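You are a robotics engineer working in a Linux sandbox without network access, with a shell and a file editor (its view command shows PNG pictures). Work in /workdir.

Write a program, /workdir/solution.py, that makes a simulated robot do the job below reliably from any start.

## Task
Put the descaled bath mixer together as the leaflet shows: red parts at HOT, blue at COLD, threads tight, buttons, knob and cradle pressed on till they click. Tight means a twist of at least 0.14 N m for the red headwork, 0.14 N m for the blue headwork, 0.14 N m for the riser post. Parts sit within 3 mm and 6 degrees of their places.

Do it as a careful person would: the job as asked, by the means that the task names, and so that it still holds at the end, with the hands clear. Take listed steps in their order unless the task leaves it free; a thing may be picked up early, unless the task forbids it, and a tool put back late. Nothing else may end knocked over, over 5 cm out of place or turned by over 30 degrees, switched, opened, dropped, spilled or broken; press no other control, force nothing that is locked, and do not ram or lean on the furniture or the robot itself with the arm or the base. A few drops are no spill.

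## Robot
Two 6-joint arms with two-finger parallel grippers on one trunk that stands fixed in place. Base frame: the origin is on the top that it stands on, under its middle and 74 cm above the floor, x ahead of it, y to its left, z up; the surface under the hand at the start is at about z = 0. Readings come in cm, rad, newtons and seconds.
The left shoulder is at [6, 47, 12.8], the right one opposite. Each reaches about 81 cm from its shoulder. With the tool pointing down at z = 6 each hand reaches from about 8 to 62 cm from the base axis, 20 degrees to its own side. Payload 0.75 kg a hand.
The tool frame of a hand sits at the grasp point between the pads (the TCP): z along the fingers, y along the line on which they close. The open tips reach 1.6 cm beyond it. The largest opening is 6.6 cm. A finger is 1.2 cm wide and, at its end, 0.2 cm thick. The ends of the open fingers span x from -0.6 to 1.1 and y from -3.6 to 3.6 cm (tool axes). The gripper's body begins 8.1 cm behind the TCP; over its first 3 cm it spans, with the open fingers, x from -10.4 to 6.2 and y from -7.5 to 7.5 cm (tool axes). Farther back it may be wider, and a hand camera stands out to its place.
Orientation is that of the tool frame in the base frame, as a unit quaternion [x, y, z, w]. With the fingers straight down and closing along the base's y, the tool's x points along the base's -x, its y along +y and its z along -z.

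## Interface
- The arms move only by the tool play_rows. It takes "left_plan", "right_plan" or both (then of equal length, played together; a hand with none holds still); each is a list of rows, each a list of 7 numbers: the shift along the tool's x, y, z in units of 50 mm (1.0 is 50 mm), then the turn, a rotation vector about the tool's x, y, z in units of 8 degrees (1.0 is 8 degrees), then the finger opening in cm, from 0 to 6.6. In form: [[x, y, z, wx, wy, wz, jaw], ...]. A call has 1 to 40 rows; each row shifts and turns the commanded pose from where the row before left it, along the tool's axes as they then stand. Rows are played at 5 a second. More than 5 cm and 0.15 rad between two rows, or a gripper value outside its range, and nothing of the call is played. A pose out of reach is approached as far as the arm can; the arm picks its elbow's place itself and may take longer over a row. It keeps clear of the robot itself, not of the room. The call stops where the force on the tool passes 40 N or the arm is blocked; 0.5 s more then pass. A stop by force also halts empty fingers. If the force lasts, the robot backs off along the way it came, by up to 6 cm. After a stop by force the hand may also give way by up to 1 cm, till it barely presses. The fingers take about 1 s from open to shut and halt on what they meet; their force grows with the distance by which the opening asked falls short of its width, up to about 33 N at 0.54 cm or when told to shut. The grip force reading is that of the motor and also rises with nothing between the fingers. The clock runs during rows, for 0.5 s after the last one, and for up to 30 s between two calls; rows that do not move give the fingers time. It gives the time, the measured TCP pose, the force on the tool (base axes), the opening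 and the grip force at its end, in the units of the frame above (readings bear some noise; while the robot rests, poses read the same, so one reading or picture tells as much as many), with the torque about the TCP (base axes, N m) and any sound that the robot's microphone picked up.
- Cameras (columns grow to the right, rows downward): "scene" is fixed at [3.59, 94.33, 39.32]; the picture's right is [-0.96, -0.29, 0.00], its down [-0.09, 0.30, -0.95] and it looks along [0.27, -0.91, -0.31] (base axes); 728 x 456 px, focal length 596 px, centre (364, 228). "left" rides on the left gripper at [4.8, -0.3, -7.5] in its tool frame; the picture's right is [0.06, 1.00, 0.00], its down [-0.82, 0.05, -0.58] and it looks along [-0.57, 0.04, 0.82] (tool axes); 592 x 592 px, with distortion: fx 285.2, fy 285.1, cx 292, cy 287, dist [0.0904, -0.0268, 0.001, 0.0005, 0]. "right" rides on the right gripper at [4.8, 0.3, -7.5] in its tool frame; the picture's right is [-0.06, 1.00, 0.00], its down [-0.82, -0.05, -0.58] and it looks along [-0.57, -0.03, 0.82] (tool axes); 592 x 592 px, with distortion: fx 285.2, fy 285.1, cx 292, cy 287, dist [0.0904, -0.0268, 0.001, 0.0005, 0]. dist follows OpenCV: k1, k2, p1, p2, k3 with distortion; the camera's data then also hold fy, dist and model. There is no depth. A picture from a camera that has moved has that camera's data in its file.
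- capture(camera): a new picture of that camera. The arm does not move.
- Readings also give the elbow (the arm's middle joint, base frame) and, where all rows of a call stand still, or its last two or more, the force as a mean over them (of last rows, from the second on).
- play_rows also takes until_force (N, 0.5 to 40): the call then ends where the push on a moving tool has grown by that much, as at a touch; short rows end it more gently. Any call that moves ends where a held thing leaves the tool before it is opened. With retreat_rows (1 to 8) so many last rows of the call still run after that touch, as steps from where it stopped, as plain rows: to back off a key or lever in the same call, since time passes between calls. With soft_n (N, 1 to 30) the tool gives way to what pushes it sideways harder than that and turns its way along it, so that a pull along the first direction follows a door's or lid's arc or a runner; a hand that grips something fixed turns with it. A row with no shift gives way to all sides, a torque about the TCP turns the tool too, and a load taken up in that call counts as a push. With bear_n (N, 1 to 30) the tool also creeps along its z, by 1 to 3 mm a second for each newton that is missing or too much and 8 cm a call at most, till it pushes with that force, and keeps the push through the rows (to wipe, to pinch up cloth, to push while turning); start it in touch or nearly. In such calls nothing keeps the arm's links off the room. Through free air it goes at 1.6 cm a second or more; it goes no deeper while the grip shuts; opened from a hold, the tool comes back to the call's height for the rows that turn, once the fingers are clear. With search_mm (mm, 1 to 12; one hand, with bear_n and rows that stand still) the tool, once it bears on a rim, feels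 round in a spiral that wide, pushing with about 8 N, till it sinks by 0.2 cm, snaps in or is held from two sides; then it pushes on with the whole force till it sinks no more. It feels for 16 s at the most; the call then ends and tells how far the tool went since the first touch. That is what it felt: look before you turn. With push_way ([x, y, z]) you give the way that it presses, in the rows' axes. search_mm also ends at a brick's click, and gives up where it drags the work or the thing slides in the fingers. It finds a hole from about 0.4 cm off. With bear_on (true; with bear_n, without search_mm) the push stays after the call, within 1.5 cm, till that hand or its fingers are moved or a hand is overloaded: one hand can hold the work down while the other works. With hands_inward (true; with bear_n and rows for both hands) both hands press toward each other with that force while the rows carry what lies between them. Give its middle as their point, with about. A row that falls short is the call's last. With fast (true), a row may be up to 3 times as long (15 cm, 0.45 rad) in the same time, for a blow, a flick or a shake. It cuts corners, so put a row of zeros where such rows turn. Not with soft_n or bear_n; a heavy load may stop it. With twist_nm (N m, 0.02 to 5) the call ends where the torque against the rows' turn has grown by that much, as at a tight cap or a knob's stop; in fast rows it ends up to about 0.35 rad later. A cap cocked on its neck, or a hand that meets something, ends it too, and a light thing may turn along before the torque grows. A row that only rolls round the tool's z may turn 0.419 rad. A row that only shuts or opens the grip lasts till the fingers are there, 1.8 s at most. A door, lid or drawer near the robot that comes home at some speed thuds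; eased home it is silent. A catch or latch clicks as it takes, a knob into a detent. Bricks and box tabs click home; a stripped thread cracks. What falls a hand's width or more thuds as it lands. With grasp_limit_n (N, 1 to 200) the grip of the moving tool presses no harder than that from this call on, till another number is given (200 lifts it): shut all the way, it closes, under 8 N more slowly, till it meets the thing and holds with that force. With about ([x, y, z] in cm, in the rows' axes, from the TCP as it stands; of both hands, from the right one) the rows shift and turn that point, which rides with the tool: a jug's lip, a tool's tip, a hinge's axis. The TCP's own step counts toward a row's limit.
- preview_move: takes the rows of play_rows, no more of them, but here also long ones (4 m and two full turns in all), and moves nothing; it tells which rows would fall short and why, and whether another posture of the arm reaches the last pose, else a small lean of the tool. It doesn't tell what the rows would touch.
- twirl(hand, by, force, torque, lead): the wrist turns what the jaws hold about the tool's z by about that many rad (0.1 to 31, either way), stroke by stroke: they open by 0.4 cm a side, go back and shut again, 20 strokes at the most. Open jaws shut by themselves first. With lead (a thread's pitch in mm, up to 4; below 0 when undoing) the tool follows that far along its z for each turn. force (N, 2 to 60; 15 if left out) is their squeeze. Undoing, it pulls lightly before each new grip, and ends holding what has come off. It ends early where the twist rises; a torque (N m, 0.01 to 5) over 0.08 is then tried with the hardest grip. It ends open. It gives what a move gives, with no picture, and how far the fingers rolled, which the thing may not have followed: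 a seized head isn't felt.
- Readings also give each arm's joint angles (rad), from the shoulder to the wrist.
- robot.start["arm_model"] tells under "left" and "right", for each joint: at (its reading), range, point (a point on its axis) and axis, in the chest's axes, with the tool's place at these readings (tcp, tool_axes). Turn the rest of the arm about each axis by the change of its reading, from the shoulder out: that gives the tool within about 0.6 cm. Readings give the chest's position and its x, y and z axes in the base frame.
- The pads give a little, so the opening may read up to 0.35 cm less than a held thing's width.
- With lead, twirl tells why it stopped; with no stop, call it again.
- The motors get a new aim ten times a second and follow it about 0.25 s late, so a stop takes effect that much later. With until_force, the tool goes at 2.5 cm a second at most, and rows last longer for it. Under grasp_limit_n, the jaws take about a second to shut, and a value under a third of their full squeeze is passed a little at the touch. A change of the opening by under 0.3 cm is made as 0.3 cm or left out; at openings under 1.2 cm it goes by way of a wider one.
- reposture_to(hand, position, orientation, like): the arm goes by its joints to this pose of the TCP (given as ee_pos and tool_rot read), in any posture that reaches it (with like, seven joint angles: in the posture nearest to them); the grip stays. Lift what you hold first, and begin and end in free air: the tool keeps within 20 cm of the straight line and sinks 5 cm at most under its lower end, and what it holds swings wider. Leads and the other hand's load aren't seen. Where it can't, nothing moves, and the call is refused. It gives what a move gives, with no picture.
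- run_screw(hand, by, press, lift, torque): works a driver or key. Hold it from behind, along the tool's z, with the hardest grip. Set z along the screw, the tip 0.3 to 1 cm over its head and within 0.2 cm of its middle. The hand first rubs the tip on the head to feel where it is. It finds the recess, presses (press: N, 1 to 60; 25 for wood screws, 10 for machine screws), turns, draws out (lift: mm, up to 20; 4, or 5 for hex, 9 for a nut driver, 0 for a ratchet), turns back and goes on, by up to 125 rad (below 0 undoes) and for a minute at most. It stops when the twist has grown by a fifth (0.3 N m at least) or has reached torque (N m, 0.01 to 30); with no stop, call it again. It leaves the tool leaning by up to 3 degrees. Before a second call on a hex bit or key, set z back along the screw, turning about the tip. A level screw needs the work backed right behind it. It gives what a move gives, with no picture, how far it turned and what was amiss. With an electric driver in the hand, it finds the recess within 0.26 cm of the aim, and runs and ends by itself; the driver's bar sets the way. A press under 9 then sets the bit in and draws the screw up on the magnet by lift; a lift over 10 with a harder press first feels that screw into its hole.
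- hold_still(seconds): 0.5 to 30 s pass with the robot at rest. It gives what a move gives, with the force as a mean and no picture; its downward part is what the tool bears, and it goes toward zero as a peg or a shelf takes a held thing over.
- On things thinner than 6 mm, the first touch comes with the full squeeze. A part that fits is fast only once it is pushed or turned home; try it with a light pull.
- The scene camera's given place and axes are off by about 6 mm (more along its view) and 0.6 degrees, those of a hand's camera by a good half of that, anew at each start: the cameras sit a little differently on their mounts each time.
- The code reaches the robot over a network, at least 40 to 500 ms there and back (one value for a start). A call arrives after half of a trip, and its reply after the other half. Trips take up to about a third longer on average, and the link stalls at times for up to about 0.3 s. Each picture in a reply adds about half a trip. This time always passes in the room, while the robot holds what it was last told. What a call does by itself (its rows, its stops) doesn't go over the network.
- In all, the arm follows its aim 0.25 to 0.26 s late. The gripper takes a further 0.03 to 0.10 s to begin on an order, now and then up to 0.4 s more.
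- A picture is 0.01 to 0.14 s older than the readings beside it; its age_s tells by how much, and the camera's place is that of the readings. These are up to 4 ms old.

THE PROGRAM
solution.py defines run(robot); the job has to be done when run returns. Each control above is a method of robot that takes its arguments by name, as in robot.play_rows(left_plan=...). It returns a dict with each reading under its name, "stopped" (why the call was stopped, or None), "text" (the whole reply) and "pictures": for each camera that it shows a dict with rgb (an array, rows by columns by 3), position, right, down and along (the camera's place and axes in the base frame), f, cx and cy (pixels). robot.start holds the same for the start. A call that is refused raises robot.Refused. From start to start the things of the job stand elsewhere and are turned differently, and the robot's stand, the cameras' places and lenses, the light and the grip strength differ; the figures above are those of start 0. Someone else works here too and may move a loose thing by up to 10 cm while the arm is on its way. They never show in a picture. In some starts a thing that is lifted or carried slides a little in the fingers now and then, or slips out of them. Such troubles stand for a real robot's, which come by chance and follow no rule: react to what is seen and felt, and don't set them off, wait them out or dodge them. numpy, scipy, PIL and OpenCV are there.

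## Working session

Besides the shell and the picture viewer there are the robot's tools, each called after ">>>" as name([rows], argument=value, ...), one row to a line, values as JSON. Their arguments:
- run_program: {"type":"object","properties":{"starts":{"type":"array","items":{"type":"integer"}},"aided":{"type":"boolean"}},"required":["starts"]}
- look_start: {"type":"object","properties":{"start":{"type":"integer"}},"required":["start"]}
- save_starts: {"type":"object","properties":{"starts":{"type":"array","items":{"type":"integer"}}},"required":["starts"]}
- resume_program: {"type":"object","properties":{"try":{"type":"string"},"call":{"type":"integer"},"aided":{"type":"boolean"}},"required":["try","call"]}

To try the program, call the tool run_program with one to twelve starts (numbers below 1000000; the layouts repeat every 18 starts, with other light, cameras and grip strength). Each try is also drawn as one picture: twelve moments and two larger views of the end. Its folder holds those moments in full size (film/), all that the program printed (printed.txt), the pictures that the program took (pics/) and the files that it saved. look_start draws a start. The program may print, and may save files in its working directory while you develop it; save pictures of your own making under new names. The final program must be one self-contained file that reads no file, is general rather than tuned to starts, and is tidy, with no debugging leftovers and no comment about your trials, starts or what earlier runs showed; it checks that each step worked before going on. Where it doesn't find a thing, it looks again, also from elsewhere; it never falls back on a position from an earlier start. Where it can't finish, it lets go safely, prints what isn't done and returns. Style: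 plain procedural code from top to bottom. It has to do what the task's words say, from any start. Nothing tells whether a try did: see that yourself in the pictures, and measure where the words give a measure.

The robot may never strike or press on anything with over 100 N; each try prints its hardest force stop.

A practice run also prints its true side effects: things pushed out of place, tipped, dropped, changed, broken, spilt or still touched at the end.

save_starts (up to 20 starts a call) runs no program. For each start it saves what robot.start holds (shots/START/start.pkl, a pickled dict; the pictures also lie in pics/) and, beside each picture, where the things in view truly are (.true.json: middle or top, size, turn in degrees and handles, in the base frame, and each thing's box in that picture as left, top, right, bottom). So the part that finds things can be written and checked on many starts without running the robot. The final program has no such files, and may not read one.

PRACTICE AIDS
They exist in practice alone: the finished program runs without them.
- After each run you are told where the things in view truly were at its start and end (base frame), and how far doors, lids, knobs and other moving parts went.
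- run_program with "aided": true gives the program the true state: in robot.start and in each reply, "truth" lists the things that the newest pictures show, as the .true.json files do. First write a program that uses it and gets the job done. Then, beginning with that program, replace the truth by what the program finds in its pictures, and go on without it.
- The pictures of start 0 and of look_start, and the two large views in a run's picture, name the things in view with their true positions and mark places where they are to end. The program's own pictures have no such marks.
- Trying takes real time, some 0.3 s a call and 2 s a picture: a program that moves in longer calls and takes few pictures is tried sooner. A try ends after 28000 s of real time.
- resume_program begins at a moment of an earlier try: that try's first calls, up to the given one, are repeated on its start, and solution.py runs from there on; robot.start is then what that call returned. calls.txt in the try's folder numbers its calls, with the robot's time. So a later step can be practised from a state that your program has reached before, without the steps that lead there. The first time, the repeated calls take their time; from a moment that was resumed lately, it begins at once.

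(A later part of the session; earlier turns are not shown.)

```bash
cd /workdir; cat src/p8_see.py
```

```text
# ---------------------------------------------------------------- keeping track of things

def set_on_ground(thing):
    """Lets a thing that is seen at the ground touch it; tells whether it stands upright there, and makes that exact."""
    position, R = thing["pose"]
    floor = ground_height(position) * (thing["kind"] not in SLABS)
    if angle(R[:, 2], UP) < 0.1 and abs(position[2] - floor) < 0.25:
        thing["pose"] = np.r_[position[:2], floor], levelled(R)
        return True
    corners = carry(thing["pose"], thing["shape"]["quads"][:, 0])
    least, most = [(corners[:, 2] - ground_height(corners, margin)).min() for margin in (0.3, -0.3)]
    if thing["kind"] not in SLABS and least < 0.35 and most > -0.5:
        thing["pose"] = shifted(thing["pose"], -np.clip(0, least, most) * UP)
    return False


def spread_about(pose, point, spread):
    """The covariance of a pose that shifts and turns by about this much round a point."""
    A = lever(pose[0] - point)
    return A @ np.diag(np.square(spread)) @ A.T


def near(thing, distance):
    """The other things that come this close to one."""
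    middle = middle_of(thing)
    return [other for other in all_but(thing) if other["kind"] in KINDS and norm(points_of(other) - middle).min() < distance]


def held_pose(hand):
    return chain(tool(hand), inverse(ARM[hand]["grip"]))


def sight_held(hand, view):
    """Fits the held part to a picture, in the tool's frame, and blanks it out there."""
    arm = ARM[hand]
    inside = dict(view, clear=clear_pixels(view), camera=camera_mount(hand))
    pose = inverse(arm["grip"])

    def slid(shift, turn, spread, reaches, doubt):
        start = shifted(turned_about(pose, PAD, rot_y(turn)), shift)
        return settle(dict(arm["held"], pose=start, doubt=doubt), [inside], spread_about(start, PAD, spread), reaches)

    firm, loose = (0.12, 0.03, 0.1, 0.015, 0.06, 0.05), (0.25, 0.03, 0.25, 0.03, 0.15, 0.08)
    shifts = vec((0, 0, 0), (0.3, 0, 0), (-0.3, 0, 0), (0, 0, 0.35), (0, 0, -0.35))
    turns = np.arange(-2, 3) * min(0.2, 0.3 / norm(carry(pose, arm["held"]["shape"]["centres"]) - PAD).max())
    fits = [slid(0, 0, firm, (0.36, 0.15, 0.08), 0)]
    fits += [slid(shift, turn, firm, (0.25, 0.12, 0.08), 0.06) for shift, turn in product(shifts, turns)]
    if likeliest(fits)["match"] < 0.52:
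        fits += [slid(shift, turn, loose, (0.6, 0.3, 0.15, 0.08), 0.08) for shift, turn in product(2 * shifts, (0, -0.35, 0.35))]
    seen = likeliest(fits)
    dbg("held", gap(seen["pose"], pose) * vec(10, 10, 10, 57, 57, 57), np.array(seen["detail"]), seen["doubt"])  #DEV
    show(inside, seen, "held")  #DEV
    arm["grip"] = inverse(seen["pose"])
    view["clear"] = inside["clear"] & (draw(inside, seen["shape"], seen["pose"])[0] == 0)


def sight_mixer(view, anew=True):
    """Fits the mixer to a picture; where it is not about where it was, it is looked for."""
    thing = mixer()
    view, before = behind(view, near(thing, 12)), thing["pose"]
    if len(outline_points(view, thing["shape"], before)[0]) < 40:
        return
    prior = (before[0] * vec(1, 1, 0), levelled(before[1])) if anew else before
    ahead = carry(view["camera"], 12 * UP)
    spread = spread_about(prior, ahead, vec(0.25, 0.25, 0.12, 0.004, 0.004, 0.01) * (1 if anew else 0.4))
    pose, edges = fit(thing["shape"], prior, [view], spread, (0.5, 0.2, 0.08) if anew else (0.25, 0.12, 0.08), shake=0.005)
    if edges < 0.5:
        spread = spread_about(prior, ahead, (1, 1, 0.12, 0.004, 0.004, 0.08))
        wide = fit(thing["shape"], prior, [view], spread, (1.5, 0.8, 0.4, 0.2, 0.08), shake=0.005)
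        pose, edges = wide if wide[1] > edges + 0.05 else (pose, edges)
    dbg("mixer", gap(pose, before) * vec(10, 10, 10, 57, 57, 57), edges)  #DEV
    show(view, dict(thing, pose=pose), "mixer")  #DEV
    if edges < (0.33 if thing.pop("just found", False) else 0.42):
        thing["lost"] = True
        raise Setback("the mixer is not where it was")
    thing["pose"] = pose


def sight_part(thing, view, guesses, spread):
    """Fits a loose part to a picture from each of these poses; where none suits, it is looked for."""
    view = behind(view, near(thing, 6))
    seen = likeliest(settle(dict(thing, pose=pose), [view], spread, (1.6 * spread[0], 0.2, 0.1)) for pose in guesses)
    dbg("part", thing["kind"], gap(seen["pose"], guesses[0]) * vec(10, 10, 10, 57, 57, 57), np.array(seen["detail"]))  #DEV
    show(view, seen, "part")  #DEV
    if max(seen["match"], seen["edges"] - 0.2) < (0.3 if thing.pop("just found", False) else 0.41):
        thing["lost"] = True
        raise Setback(f"the {thing['kind']} is not where it was")
    thing["pose"] = seen["pose"]


def sight_loose(thing, view):
    tilt = 0.01 if set_on_ground(thing) else min(0.06, 0.25 / size_of(thing))
    sight_part(thing, view, [thing["pose"]], [0.3, 0.3, 0.08, tilt, tilt, 0.1])


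def look_from(hand, choices):
    """Takes a picture from the first of each list of tool poses that the arm reaches with room to spare."""
    work_with(hand)
    views, tree, held = [], solid(all_but(ARM[hand]["held"])), ARM[hand]["held"]
    for poses in choices:
        for lift, pose in product((0, 4, 8, -3), poses):
            pose = shifted(pose, lift * UP)
            if strain(hand, pose) < np.inf and crowding([pose, shifted(pose, (-9 if held else -3) * UP)], OPEN, tree) < 0.1:
                travel(hand, pose, None if held else OPEN)
                views.append(look(hand))
                if held:
                    sight_held(hand, views[-1])
                break
    return views


def free_hands():
    """The hands that can look round: the one that holds a part, or else both."""
    return [hand for hand in HANDS if ARM[hand]["held"]] or HANDS


def look_round(spot):
    """Pictures of a spot from four sides."""
    hand = min(free_hands(), key=lambda hand: norm(spot - ARM[hand]["shoulder"]))
    way, above = spot - ARM[hand]["shoulder"], max(27 - spot[2], 16)
    stances = (0.38, 0), (0.66, 0.25), (0.95, 0.5), (1.3, 0.75), (0.1, -0.2)
    return look_from(hand, [[camera_at(hand, spot + above * (rot_z(yaw) @ vec(-back, 0, 1)), yaw, lean)
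                             for yaw, (back, lean) in product(np.arctan2(way[1], way[0]) + np.radians(sides), stances)]
                            for sides in ((-75, -50), (-20,), (20,), (75, 50))])


def look_all_over():
    """Pictures of the whole table, from other places each time."""
    JOB["searches"] += 1
    shift = rot_z(2.4 * JOB["searches"]) @ vec(4, 0, -2)
    return [view for hand in free_hands() for view in look_from(hand, [[shifted(pose, shift)] for pose in survey_poses(hand)])]


def lined_up(views):
    """The views, with their cameras so placed that they agree on where the mixer is."""
    cameras = []
    for view in views:
        sight_mixer(view)
        cameras.append(chain(inverse(mixer()["pose"]), view["camera"]))
    return [dict(view, camera=chain(mixer()["pose"], camera)) for view, camera in zip(views, cameras)]


def find_again(thing):
    """Looks for a thing round where it was last known, then all over the table."""
    kind, spot, (position, R) = thing["kind"], middle_of(thing), thing["pose"]
    on_mixer = position[2] > 6 and norm((position - mixer()["pose"][0])[:2]) < 12
    views = lined_up(look_round(spot)) if on_mixer else look_round(spot)
    hidden = [behind(view, near(thing, 6)) for view in views]
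    tilt, drops = (0.01, [0]) if kind == "mixer" else (0.25, np.arange(0, min(spot[2], 4), 0.7))
    spins = np.arange(0.2, 2 * np.pi / KINDS[kind][1], 0.2) if on_mixer and KINDS[kind][1] else []
    leans = [k * min(0.35, 1.5 / size_of(thing)) * np.r_[way, 0] for k in (1, 2) for way in circle(6) if kind != "mixer"]
    guesses = [dict(thing, pose=(position - drop * UP, R)) for drop in drops]
    guesses += [dict(thing, pose=(position, R @ rot_z(spin))) for spin in spins]
    guesses += [dict(thing, pose=turned_about(thing["pose"], spot, rot(lean)), doubt=0.03) for lean in leans]
    seen = likeliest(settle(guess, hidden, [0.6] * 3 + [tilt, tilt, 0.2], (0.7, 0.35, 0.15)) for guess in guesses)
    seen = right_way_round(seen, hidden)
    dbg("AGAIN", kind, len(views), seen["pose"][0] - thing["pose"][0], np.array(seen["detail"]))  #DEV
    THINGS[:] = all_but(thing)
    reach = (14 if seen["match"] < 0.52 else 3) + norm(points_of(thing) - spot).max()
    if views and not find([kind], views, spot[:2] - reach, spot[:2] + reach, 0.48):
        seen = likeliest([seen, THINGS.pop()])
    if seen["match"] < 0.42 and not find([kind], views + look_all_over(), *TABLE):
        seen = THINGS.pop()
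    dbg("FOUND", kind, middle_of(seen), np.degrees(angle(seen["pose"][1][:, 2], UP)), seen["match"])  #DEV
    if seen["match"] >= 0.42 or kind == "mixer":
        for other in [other for other in THINGS if kind == "mixer" and other["pose"][0][2] > 6]:
            other["pose"] = chain(seen["pose"], chain(inverse(thing["pose"]), other["pose"]))
        thing.update({"pose": seen["pose"], "lost": seen["match"] < 0.42, "just found": True})
        set_on_ground(thing)
        THINGS.append(thing)


def survey():
    """Calibrates the arms and finds the things on the table; tells whether the mixer is among them."""
    views = []
    for shift in (vec(0, 0, 0), vec(-3, 2, 2)):
        for hand in HANDS:
            work_with(hand)
            for pose in survey_poses(hand):
                follow(hand, joint_line(hand, ARM[hand]["q"], solve(hand, shifted(pose, shift))), OPEN, rest=0)
                views.append(look(hand))
        support = calibrate(views)
        dbg("support", support)  #DEV
        for hand in HANDS:
            learn_table_colour(hand, [view for view in views if view["hand"] == hand])
        THINGS.clear()
        if np.median(support) > 30 and not find(SLABS, views, *TABLE):
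            break
    if not any(thing["kind"] == "mixer" for thing in THINGS):
        return False
    level_world(views)
    find_leaflet()
    foot = joined(lathe([(10.5, 0, BLACK), (9, 7, BLACK), (5, 8, BLACK), (5, 17, BLACK), (0, 17)], ORIGIN, circle(48), 1))
    THINGS.extend({"kind": "arm", "shape": foot, "pose": (ARM[hand]["shoulder"] * vec(1, 1, 0), EYE)} for hand in HANDS)
    missing = find([step["kind"] for step in STEPS], views, *TABLE)
    dbg("missing", missing)  #DEV
    if missing:
        find(missing, views + look_all_over(), *TABLE)
    for thing in THINGS:
        set_on_ground(thing)
    return True
```

```bash
cd /workdir; cat t_held3.py; echo ------; cat t_held4.py; echo -----; cat t_held5.py
```

```text
"""all hypotheses for held looks in aided runs, with truth errors -> held3_K.pkl"""
from lib import *
import re
NAMES={'jumper':'washer jumper','shroud':'bell shroud','piston':'diverter piston','handle':'cross handle','handset':'shower handset','red button':'red index button','blue button':'blue index button','knob':'diverter knob','riser':'riser post','cradle':'handset cradle'}
def evid(view,shape,pose):
    e,m,a,l=outline_points(view,shape,pose)
    if len(e)<8: return np.zeros(6)
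    where,clear=edge_peaks(view['rgb'],m,a,4)
    size=np.minimum(l,8)/8; d=m[:,None]-m
    same=np.exp(-0.5*((d*a[:,None]).sum(-1)/2.5)**2)*(abs((d[...,::-1]*vec(1,-1)*a[:,None]).sum(-1))<=np.maximum(l[:,None],l)/2)
    w=size/same.sum(1)
    t1=weigh_peaks(where,clear,0*l,0*l+0.7)[1]; t2=weigh_peaks(where,clear,0*l,0*l+1.2)[1]
    return vec(size.sum(),size@t1,size@t2,w.sum(),w@t1,w@t2)
part=int(sys.argv[1]); out=[]
for r in sorted(glob.glob('runs/01[346]_*'))[part::2]:
    run=r[5:]; L=open(r+'/dbg.txt').read(); R={x[0]:x for x in boot(run)}; S=[(n,k) for n,kind,k in stashes(run) if kind=='view']
    load_snap(run); first=None
    for i,(n,k) in enumerate(S[:-1]):
        if not k['held']: first=None; continue
        if not re.search(r'\[%d \S+ held'%n,L): continue
        if first is None: first=k['grip']; j=0
        j+=1; kind=k['held']; h=k['hand']; ARM[h]['cal']=k['cal'][h]; ARM[h]['play']=k['play']; JOB['level']=k['level']
        T=R[n][3].get('truth') or []; m=[t for t in T if t['name']=='bath mixer body']; tl=true_tool(h,k['q'],k['play'])
        c=[t for t in T if t['name']==NAMES.get(kind,kind)]
        if not c or not m or j>6: continue
        t=min(c,key=lambda t:norm(vec(*t['centre'])-tl[0])); m=m[0]
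        if norm(vec(*t['centre'])-tl[0])>7: continue
        Rm=rot_z(rad(m['yaw'])); M=(vec(*m['centre'])*vec(1,1,0)+Rm@vec(0,2.3,0),Rm); mine=[p for a,p in S[i+1][1]['things'] if a=='mixer'][0]
        loc=local(M,vec(*t['centre']))
        if norm(loc[:2])>15: continue
        centre=carry(mine,loc); sh=KINDS[kind][0]; q=sh['quads'].reshape(-1,3); mid=(q.min(0)+q.max(0))/2
        v=make_view(h,with_rgb(run,R[n][3])['pictures'][h],k['jaw']); inside=dict(v,clear=clear_pixels(v),camera=camera_mount(h))
        pose=inverse(first); a=min(0.2,0.3/norm(carry(pose,sh['centres'])-PAD).max()); H=[]
        firm,loose=(0.12,0.03,0.1,0.015,0.06,0.05),(0.25,0.03,0.25,0.03,0.15,0.08); shifts=vec((0,0,0),(.3,0,0),(-.3,0,0),(0,0,.35),(0,0,-.35)); down=unit(-tl[1][2]*vec(1,0,1))
        hyp=[(0,0*UP,0,firm,(0.36,0.15,0.08))]+[(1,s,u*a,firm,(0.25,0.12,0.08)) for s in shifts for u in range(-2,3)]
        hyp+=[(2,2*s,u,loose,(0.6,0.3,0.15,0.08)) for s in shifts for u in (0,-.35,.35)]+[(3,d*down,0,loose,(0.4,0.2,0.08)) for d in (1.1,1.6,2.1,2.6)]
        for g,s,u,sp,re_ in hyp:
            st=shifted(turned_about(pose,PAD,rot_y(u)),s); x=settle(new_thing(kind,st),[inside],spread_about(st,PAD,sp),re_); p=x['pose']; W=chain(tl,p)
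            tilt=deg(angle(W[1][:,2],UP)); tt=t['tilt'] if kind!='piston' else min(t['tilt'],180-t['tilt'])
            H.append(np.r_[g,x['edges'],x['detail'][1],evid(inside,sh,p),norm(carry(p,local(pose,PAD))-PAD),gap(p,pose)[4],carry(W,mid)-centre,tilt-tt])
        out.append((run,n,j,kind,np.array(H)))
pickle.dump(out,open(f'held3_{part}.pkl','wb'))
------
from lib import *
import collections
D=sum([pickle.load(open(f'held3_{k}.pkl','rb')) for k in (0,1)],[])
G,E,C,L,T1,T2,W,W1,W2,SH,TU,DX,DY,DZ,DT=range(15)
def err(H,kind):
    size=norm(KINDS[kind][0]['centres']).max()
    return np.sqrt(H[:,DX]**2+H[:,DY]**2+(0.6*H[:,DZ])**2+(rad(H[:,DT])*np.clip(size/2,1.5,3))**2)
def ev(name,score,verbose=False):
    bad=collections.Counter(); tot=0; gross=0
    for run,n,j,kind,H in D:
        e=err(H,kind); k=score(H).argmax(); good=np.sort(e)[1]
        x=e[k]-min(e[0],good+0.05); tot+=min(e[k],1)
        if x>0.15:
            bad[kind.split()[-1]+('0' if k==0 else '')]+=1; gross+=x>0.35
            if verbose: b=e.argmin(); print(run,n,j,kind,'chosen',k,H[k,[E,C,W,W1,W2,SH,TU]],'%.2f'%e[k],'| best',b,H[b,[E,C,W,W1,W2,SH,TU]],'%.2f'%e[b],'| nom',H[0,[E,W,W1,W2]],'%.2f'%e[0])
    print('%-26s mean %.3f bad %d gross %d'%(name,tot/len(D),sum(bad.values()),gross),dict(bad))
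if __name__=='__main__':
    print(len(D),collections.Counter(d[3].split()[-1] for d in D))
    ev('single',lambda H:-H[:,G])
    def now(H):
        s=H[:,E]*H[:,C]-vec(0,.06,.08,9)[np.int32(H[:,G])]; a=np.where(H[:,G]<2,s,-9).argmax()
        return s if H[a,E]*H[a,C]<0.52 else np.where(H[:,G]<2,s,-9)
    ev('now',now)
    for w,t in ((L,T1),(W,W1),(W,W2)):
      for base in (0.2,0.35,0.5):
        for pen,lam in ((0.03,0.02),(0.05,0.02),(0.03,0.05)):
            def sc(H):
                ref=np.median(H[:,w])
                return (H[:,t]*H[:,C]-base*H[:,w])/ref-pen*(H[:,G]>0)-lam*np.minimum(H[:,SH]/0.5+abs(H[:,TU])/0.3,2.5)
            ev('%d base %.2f pen %.2f %.2f'%(t,base,pen,lam),sc)
-----
from t_held4 import *
def mk(mix,fl,pen,lam,few):
    def sc(H):
        t=mix*H[:,W2]+(1-mix)*H[:,W1]; ref=max(H[0,W],1); w=H[:,W]
        s=(t+fl*np.maximum(ref-w,0))/np.maximum(w,ref)*H[:,C]
        return s-(pen*(H[:,G]>0)+lam*np.minimum(H[:,SH]/0.5+abs(H[:,TU])/0.3,2))*(1+few/ref)
    return sc
if len(sys.argv)>1: ev('x',mk(*map(float,sys.argv[1:])),True)
else:
  print({k:round(np.median([d[4][0,W] for d in D if d[3].endswith(k)])) for k in HOLDS})
  for a in product((0,0.5,1),(0,0.3),(0.02,0.04),(0.02,0.035),(5,12)): ev(str(a),mk(*a))
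```

```bash
cd /workdir; cat src/p5_fit.py; sed -n 1,140p src/p6_find.py
```

```text
# ---------------------------------------------------------------- fitting shapes to pictures

FINGER_EDGES = (((0.83, 0.15, 1.6), (1.57, 1.66, -2.0), 14), ((-0.16, 0, 1.6), (-2.31, 0.58, -4.5), 20),
                ((0.83, 0, 1.6), (-0.16, 0, 1.6), 6))
FINGER_HULLS = (((0.83, 0, 1.6), (-0.16, 0, 1.6), (0.83, 0.15, 1.6), (2.1, 0.57, -4.4), (2.1, 2.66, -4.4),
                 (-3.2, 0.8, -7), (-3.2, 2.7, -7)),
                ((2.1, 0.57, -4.4), (2.1, 2.7, -4.4), (3.1, 0.7, -5.3), (3.1, 2.7, -5.3), (2.8, 0.7, -7.5), (2.8, 2.9, -7.5),
                 (-3.2, 0.8, -7), (-3.2, 2.9, -7), (-3.2, 0.3, -8.1), (-3.2, 2.9, -8.1)))


def on_finger(points, side, opening):
    return (np.array(points, float) + vec(0, opening / 2, 0)) * vec(1, side, 1)


def clear_pixels(view):
    """Where the picture shows the room, not the hand's own fingers."""
    if "clear" not in view:
        hidden = np.uint8(~ARM[view["hand"]]["inside"])
        for hull in FINGER_HULLS:
            for side in (-1, 1):
                pixels = project(view, local(camera_mount(view["hand"]), on_finger(hull, side, view["jaw"])))[0]
                cv2.fillConvexPoly(hidden, cv2.convexHull(np.int32(pixels.round())), 1)
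        view["clear"] = cv2.dilate(hidden, np.ones((5, 5), np.uint8)) == 0
    return view["clear"]


def pick(image, pixels):
    """The image's values at these pixels; zero outside it."""
    x, y = np.moveaxis(np.int32(pixels + 0.5), -1, 0)
    inside = (x >= 0) & (y >= 0) & (x < image.shape[1]) & (y < image.shape[0])
    values = image[y * inside, x * inside]
    values[~inside] = 0
    return values


def draw(view, shape, pose):
    """For each pixel, one more than the number of the quad seen there; and which quads face the camera."""
    seen = chain(inverse(view["camera"]), pose)
    pixels, depth = project(view, carry(seen, shape["quads"]))
    sightlines = shape["centres"] - inverse(seen)[0]
    front = (sightlines * shape["normals"]).sum(1) < 0
    order = np.flatnonzero(front & (shape["stuff"] != WOOD) & (shape["stuff"] != MAT) & (depth.min(1) > 1))
    order = order[np.argsort(-depth[order].mean(1))]
    image = np.zeros(view["rgb"].shape[:2], np.uint16)
    for number, corners in zip(order.tolist(), np.int32(pixels[order] * 16)):
        cv2.fillConvexPoly(image, corners, number + 1, shift=4)
    return image, front, np.r_[1e3, depth.mean(1)]


def behind(view, things):
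    """The view, with the depth from which on these things hide others."""
    depth = np.full(view["rgb"].shape[:2], 1e3, np.float32)
    for thing in things:
        image, _, depths = draw(view, thing["shape"], thing["pose"])
        depth = np.minimum(depth, np.float32(depths)[image])
    return dict(view, depth=depth)


def outline_points(view, shape, pose):
    """The shape's visible edges: their numbers, middles in the picture, normals there and lengths."""
    image, front, depths = draw(view, shape, pose)
    one, two = front[shape["sides"]].T
    edges = np.flatnonzero((one != two) | (shape["crisp"] & one))
    ends, depth = project(view, local(view["camera"], carry(pose, shape["ends"][edges])))
    middle, way = ends.mean(1), ends[:, 1] - ends[:, 0]
    across = unit(way[:, ::-1] * vec(1, -1))
    cover = np.max([depths[pick(image, middle + k * across)] for k in (-1, 0, 1)], 0)
    if "depth" in view:
        cover = np.minimum(cover, pick(view["depth"], middle))
    good = (depth.min(1) > 2) & (depth.mean(1) < cover + 0.3) & (norm(way) > 0.7)
    for k in (-2, 2):
        good &= pick(clear_pixels(view), middle + k * across)
    return edges[good], middle[good], across[good], norm(way)[good]


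def edge_peaks(rgb, middles, across, reach):
    """Searches across each edge; gives the offsets of the steps in colour there, and how clear they are."""
    offsets = np.arange(-reach - 1, reach + 1.1, 0.5)
    beside = across[:, ::-1] * vec(1, -1)
    lines = [middles[:, None] + offsets[:, None] * across[:, None] + k * beside[:, None] for k in (-1.5, 0, 1.5)]
    lines = [cv2.remap(rgb, np.float32(line), None, cv2.INTER_CUBIC).astype(np.float32) for line in lines]
    mean = cv2.blur(sum(lines) / 3, (3, 1))
    step = norm(mean[:, 2:] - mean[:, :-2]) - norm(lines[2] - lines[0])[:, 1:-1] / 6
    step /= 5 + 0.06 * mean[:, 1:-1].mean(2)
    left, mid, right = step[:, :-2], step[:, 1:-1], step[:, 2:]
    clear = np.where((mid > left) & (mid >= right) & (mid > 0), mid ** 2 / (1 + mid ** 2), 0)
    where = offsets[2:-2] + 0.25 * (right - left) / np.maximum(2 * mid - left - right, 1e-6)
    best = np.argsort(-clear, 1)[:, :3 + int(reach / 2)]
    return np.take_along_axis(where, best, 1), np.take_along_axis(clear, best, 1)


def pixel_slopes(view, points, across):
    """How fast points move across their edges in the picture as they move in the base frame."""
    C, R = view["camera"]
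    p = local(view["camera"], points)
    slopes = np.c_[across, -(across * p[:, :2]).sum(1) / p[:, 2]] / p[:, 2:]
    return ARM[view["hand"]]["f"] * slopes @ R.T


def weigh_peaks(where, clear, expected, width):
    """For each edge: how far its peaks lie from where it is expected, and how much to trust that."""
    miss = where - expected[:, None]
    share = clear * np.exp(-0.5 * (miss / width[:, None]) ** 2)
    total = share.sum(1)
    return (share * miss).sum(1) / (total + 1e-9), total / (total + 0.25)


def fit(shape, pose, views, spread, reaches=(0.3, 0.12), prior=None, shake=0.04):
    """Moves a shape onto the edges in the pictures.

    spread is how far (shift, turn) it may well lie from the prior pose, reaches how far each pass searches,
    shake how far each picture may be off by itself, besides a doubt about the distance that it tells.
    Gives the pose and the share of its edges that were found.
    """
    prior = pose if prior is None else prior
    firmness = np.diag(np.array(spread, float) ** -2) if np.ndim(spread) == 1 else np.linalg.inv(spread)
    for reach in reaches:
        found = []
        for view in views:
            edges, middles, across, lengths = outline_points(view, shape, pose)
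            if len(edges) < 8:
                continue
            points = carry(pose, shape["ends"][edges].mean(1))
            slopes = pixel_slopes(view, points, across)
            scale = norm(slopes)
            peaks = edge_peaks(view["rgb"], middles, across, int(np.clip(1.6 * reach * np.median(scale), 3, 30)))
            ray = 0.6 * (points.mean(0) - view["camera"][0]) / norm(middles.std(0))
            found.append((np.c_[slopes, np.cross(points - pose[0], slopes)], scale, np.minimum(lengths, 8) / 8, *peaks,
                          np.linalg.inv(shake ** 2 * EYE + np.outer(ray, ray))))
        if not found:
            return pose, 0.0
        step, own = np.zeros(6), np.zeros((len(found), 3))
        for shrink in np.geomspace(0.7, 0.25, 7):
            H, g, hit, keep = firmness.copy(), firmness @ (gap(prior, pose) - step), 0, []
            for (J, scale, size, where, clear, steadiness), shift in zip(found, own):
                width = np.maximum(shrink * reach * scale, 0.7)
                miss, trust = weigh_peaks(where, clear, J @ step + J[:, :3] @ shift, width)
                weighted = J.T * size * trust / (0.5 * width.mean()) ** 2
                Hv, gv = weighted @ J, weighted @ (miss + J[:, :3] @ shift)
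                give = np.linalg.inv(Hv[:3, :3] + steadiness)
                H += Hv - Hv[:, :3] @ give @ Hv[:3]
                g += gv - Hv[:, :3] @ give @ gv[:3]
                hit += size @ trust
                keep.append((give, Hv[:3], gv[:3]))
            change = np.linalg.solve(H, g)
            step += change
            own = [give @ (gv - Hv @ change) for give, Hv, gv in keep]
        pose = nudged(pose, step)
    return pose, hit / sum(item[2].sum() for item in found)


def sight_fingers(hand, views):
    """Finds where the camera sits on its hand from the outline of the open fingers."""
    arm = ARM[hand]
    rgb = np.maximum(np.median([view["rgb"] for view in views], 0), 60).astype(np.uint8)
    ends = np.vstack([np.stack([line[1:-2], line[2:-1]], 1) for line in (np.linspace(a, b, n + 3) for a, b, n in FINGER_EDGES)])
    ends = np.vstack([on_finger(ends, side, views[0]["jaw"]) for side in (-1, 1)])
    value, firmness = arm["cal"][18:], np.diag(CAL_SPREAD[18:] ** -2)
    for reach in (20, 10, 5, 3):
        view = {"hand": hand, "camera": nudged(arm["mount"], value)}
        pixels = project(view, local(view["camera"], ends))[0]
        across = unit((pixels[:, 1] - pixels[:, 0])[:, ::-1] * vec(1, -1))
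        where, clear = edge_peaks(rgb, pixels.mean(1), across, reach)
        clear *= (clear > 0.6) & pick(arm["inside"], pixels.mean(1))[:, None]
        slopes = -pixel_slopes(view, ends.mean(1), across)
        J, step = np.c_[slopes, np.cross(ends.mean(1) - view["camera"][0], slopes)], np.zeros(6)
        for width in np.geomspace(0.6 * reach, 0.25 * reach, 4):
            miss, trust = weigh_peaks(where, clear, J @ step, np.full(len(J), width))
            H = J.T * trust @ J / (0.7 * width) ** 2
            step += np.linalg.solve(H + firmness, J.T @ (trust * miss) / (0.7 * width) ** 2 - firmness @ (value + step))
        value = value + step
    if trust.mean() > 0.35:
        arm["mount_seen"] = value, H + firmness
    dbg("fingers", hand, value[:3], np.degrees(value[3:]), trust.mean())  #DEV


# ---------------------------------------------------------------- finding things
# Colours are taken relative to the table's, as log red/green, log blue/green and log brightness.
# For each stuff: their means, their spreads and their correlations.

COLOURS = (((0.16, -0.57, -0.52), (0.134, 0.358, 0.45), (-0.85, -0.92, 0.78)),
           ((-0.05, 0.17, -0.19), (0.045, 0.056, 0.33), (-0.79, -0.45, 0.21)),
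           ((1.01, 0.06, -0.63), (0.397, 0.102, 0.39), (-0.29, -0.82, 0.59)),
           ((-0.55, 0.76, -0.58), (0.252, 0.189, 0.35), (-0.81, 0.20, -0.58)),
           ((-0.08, 0.18, 0.26), (0.037, 0.049, 0.17), (-0.86, -0.73, 0.73)),
           ((0.01, -0.01, -0.05), (0.039, 0.048, 0.19), (-0.83, -0.71, 0.67)),
           ((0.24, -0.10, -0.75), (0.045, 0.055, 0.26), (-0.85, -0.53, 0.47)),
           ((-0.02, 0.16, -2.22), (0.123, 0.150, 0.81), (-0.67, -0.08, -0.10)))
GROUND = BORE
CELL = 0.4
TABLE = vec(4, -58), vec(58, 58)

# For each kind of thing: its shape, how often it repeats round its axis (0: round), the tilts at which it rests.
KINDS = {
    "pegged mat": (pegged_mat_shape(), 1, (0,)),
    "blocked mat": (blocked_mat_shape(), 1, (0,)),
    "mixer": (mixer_shape(), 1, (0,)),
    "piston": (piston_shape(), 0, (0, 90)),
    "jumper": (jumper_shape(), 0, (0, 104)),
    "red headwork": (headwork_shape(RED), 6, (0, 90, 100)),
    "blue headwork": (headwork_shape(BLUE), 6, (0, 90, 100)),
    "shroud": (shroud_shape(), 0, (0, 96, 180)),
    "handle": (handle_shape(), 4, (0, 180)),
    "knob": (knob_shape(), 0, (0, 90, 180)),
    "red button": (button_shape(RED), 0, (0, 90, 180)),
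    "blue button": (button_shape(BLUE), 0, (0, 90, 180)),
    "riser": (riser_shape(), 0, (0, 96)),
    "cradle": (cradle_shape(), 2, (0, 75, 180)),
    "handset": (handset_shape(), 1, (0, 60, -60))}
SLABS = ("pegged mat", "blocked mat", "mixer")
THINGS = []


def new_thing(kind, pose):
    return {"kind": kind, "shape": KINDS[kind][0], "pose": pose}


def points_of(thing):
    return carry(thing["pose"], thing["shape"]["centres"])


def size_of(thing):
    return norm(thing["shape"]["centres"]).max()


def middle_of(thing):
    points = points_of(thing)
    return (points.min(0) + points.max(0)) / 2


def ground_height(points, margin=0.0):
    """The height of the table, mat or board under each point."""
    height = np.zeros(points.shape[:-1])
    for thing in THINGS:
        if thing["kind"] in SLABS:
            slab = thing["shape"]["quads"][thing["shape"]["slab"]].reshape(-1, 3)
            p = local(thing["pose"], points)[..., :2]
            inside = ((p > slab.min(0)[:2] - margin) & (p < slab.max(0)[:2] + margin)).all(-1)
            height = np.maximum(height, inside * slab[:, 2].max())
    return height


def find_leaflet():
    """Stands a wall where most of the points seen high over the table lie in one leaning plane."""
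    cloud = JOB["cloud"][(JOB["cloud"][:, 2] > 3) & (norm(JOB["cloud"]) < 90)]
    if len(cloud) < 20:
        return
    a, b, c = cloud[np.random.default_rng(0).integers(len(cloud), size=(3, 500))]
    normals = unit(np.cross(b - a, c - a))
    on = (abs(normals @ cloud.T - (normals * a).sum(1, keepdims=True)) < 0.4) & (abs(normals[:, 2:] - 0.45) < 0.4)
    sheet = cloud[on[on.sum(1).argmax()]]
    if len(sheet) < 20:
        return
    normal = np.linalg.svd(sheet - sheet.mean(0))[2][2]
    normal *= np.sign(normal[2])
    R = rot_z(np.arctan2(-normal[1], -normal[0]))
    lean = np.arcsin(normal[2])
    low, high = np.percentile(sheet @ R[:, 1], (2, 98)) + vec(-5, 5)
    wall = moved(block((0, low, 0), (0.5, high, 29), WHITE, 0.5), (np.zeros(3), rot_y(lean)))
    shape = joined(wall, block((0.5, low, 0), (18, high, 1), WHITE, 0.5))
    THINGS.append({"kind": "leaflet", "shape": shape, "pose": (-R[:, 0] * (sheet.mean(0) @ normal) / np.cos(lean), R)})


def tints(rgb):
    return np.log(rgb + np.float32(6)) @ np.float32([[1, 0, 1 / 3], [-1, -1, 1 / 3], [0, 1, 1 / 3]])


def learn_table_colour(hand, views):
    grid = np.mgrid[16:42, -50:51, 0:1].reshape(3, -1).T
    seen = []
    for view in views:
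        pixels = project(view, local(view["camera"], grid))[0]
        seen.append(tints(pick(view["rgb"], pixels[pick(clear_pixels(view), pixels)])))
    seen = np.vstack(seen)
    ARM[hand]["wood"] = np.median(seen[seen[:, 2] > np.median(seen[:, 2])], 0)


def chances(view):
    """For each pixel of the halved picture, how well it goes with each stuff and with the ground."""
    if "chances" not in view:
        colours = tints(cv2.pyrDown(view["rgb"])) - ARM[view["hand"]]["wood"]
        odds = []
        for mean, spread, (ab, ac, bc) in COLOURS:
            cov = np.array([[1, ab, ac], [ab, 1, bc], [ac, bc, 1]]) * np.outer(spread, spread)
            miss = (colours - np.float32(mean)) @ np.float32(np.linalg.cholesky(np.linalg.inv(cov)))
            odds.append((1 + (miss ** 2).sum(-1) / 5) ** -4 / np.sqrt(np.linalg.det(cov)))
        p = np.dstack(odds + [odds[WOOD] + odds[MAT]]) / sum(odds)[..., None]
        p[..., CHROME] += 0.7 * p[..., WHITE]
        p[..., WHITE] += 0.3 * p[..., CHROME]
        view["chances"] = np.uint8(255 * np.minimum(p, 1))
    return view["chances"]


def gather_evidence(views, low, high):
    """For each cell of a box over the table, the chances of each stuff, as a mean over the pictures.

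    Pixels that show a known thing count little, and as ground.
    """
    axes = [np.arange(a, b, CELL, dtype=np.float32) for a, b in zip(low, high)]
    plane = np.dstack(np.meshgrid(*axes, [0], indexing="ij"))
    total = np.zeros((32,) + plane.shape[:2] + (GROUND + 1,), np.float32)
    count = np.full(total.shape[:3], 0.1, np.float32)
    for view in views:
        known = cv2.dilate(np.uint8(view["depth"] < 1e3), np.ones((5, 5), np.uint8))
        worth = clear_pixels(view) * np.float32(1 - 0.75 * known)
        image = np.where(known[::2, ::2, None], np.uint8(255 * (np.arange(GROUND + 1) == GROUND)), chances(view))
        for level in range(len(total)):
            seen = local(view["camera"], plane + UP * level * CELL)
            pixels = project(view, seen)[0]
            weight = np.float32(pick(worth, pixels) * np.minimum(1, (27 / norm(seen)) ** 4))
            total[level] += weight[..., None] * cv2.remap(image, np.float32(pixels / 2), None, cv2.INTER_LINEAR)
            count[level] += weight
    return np.uint8(total / count[..., None]), plane
```

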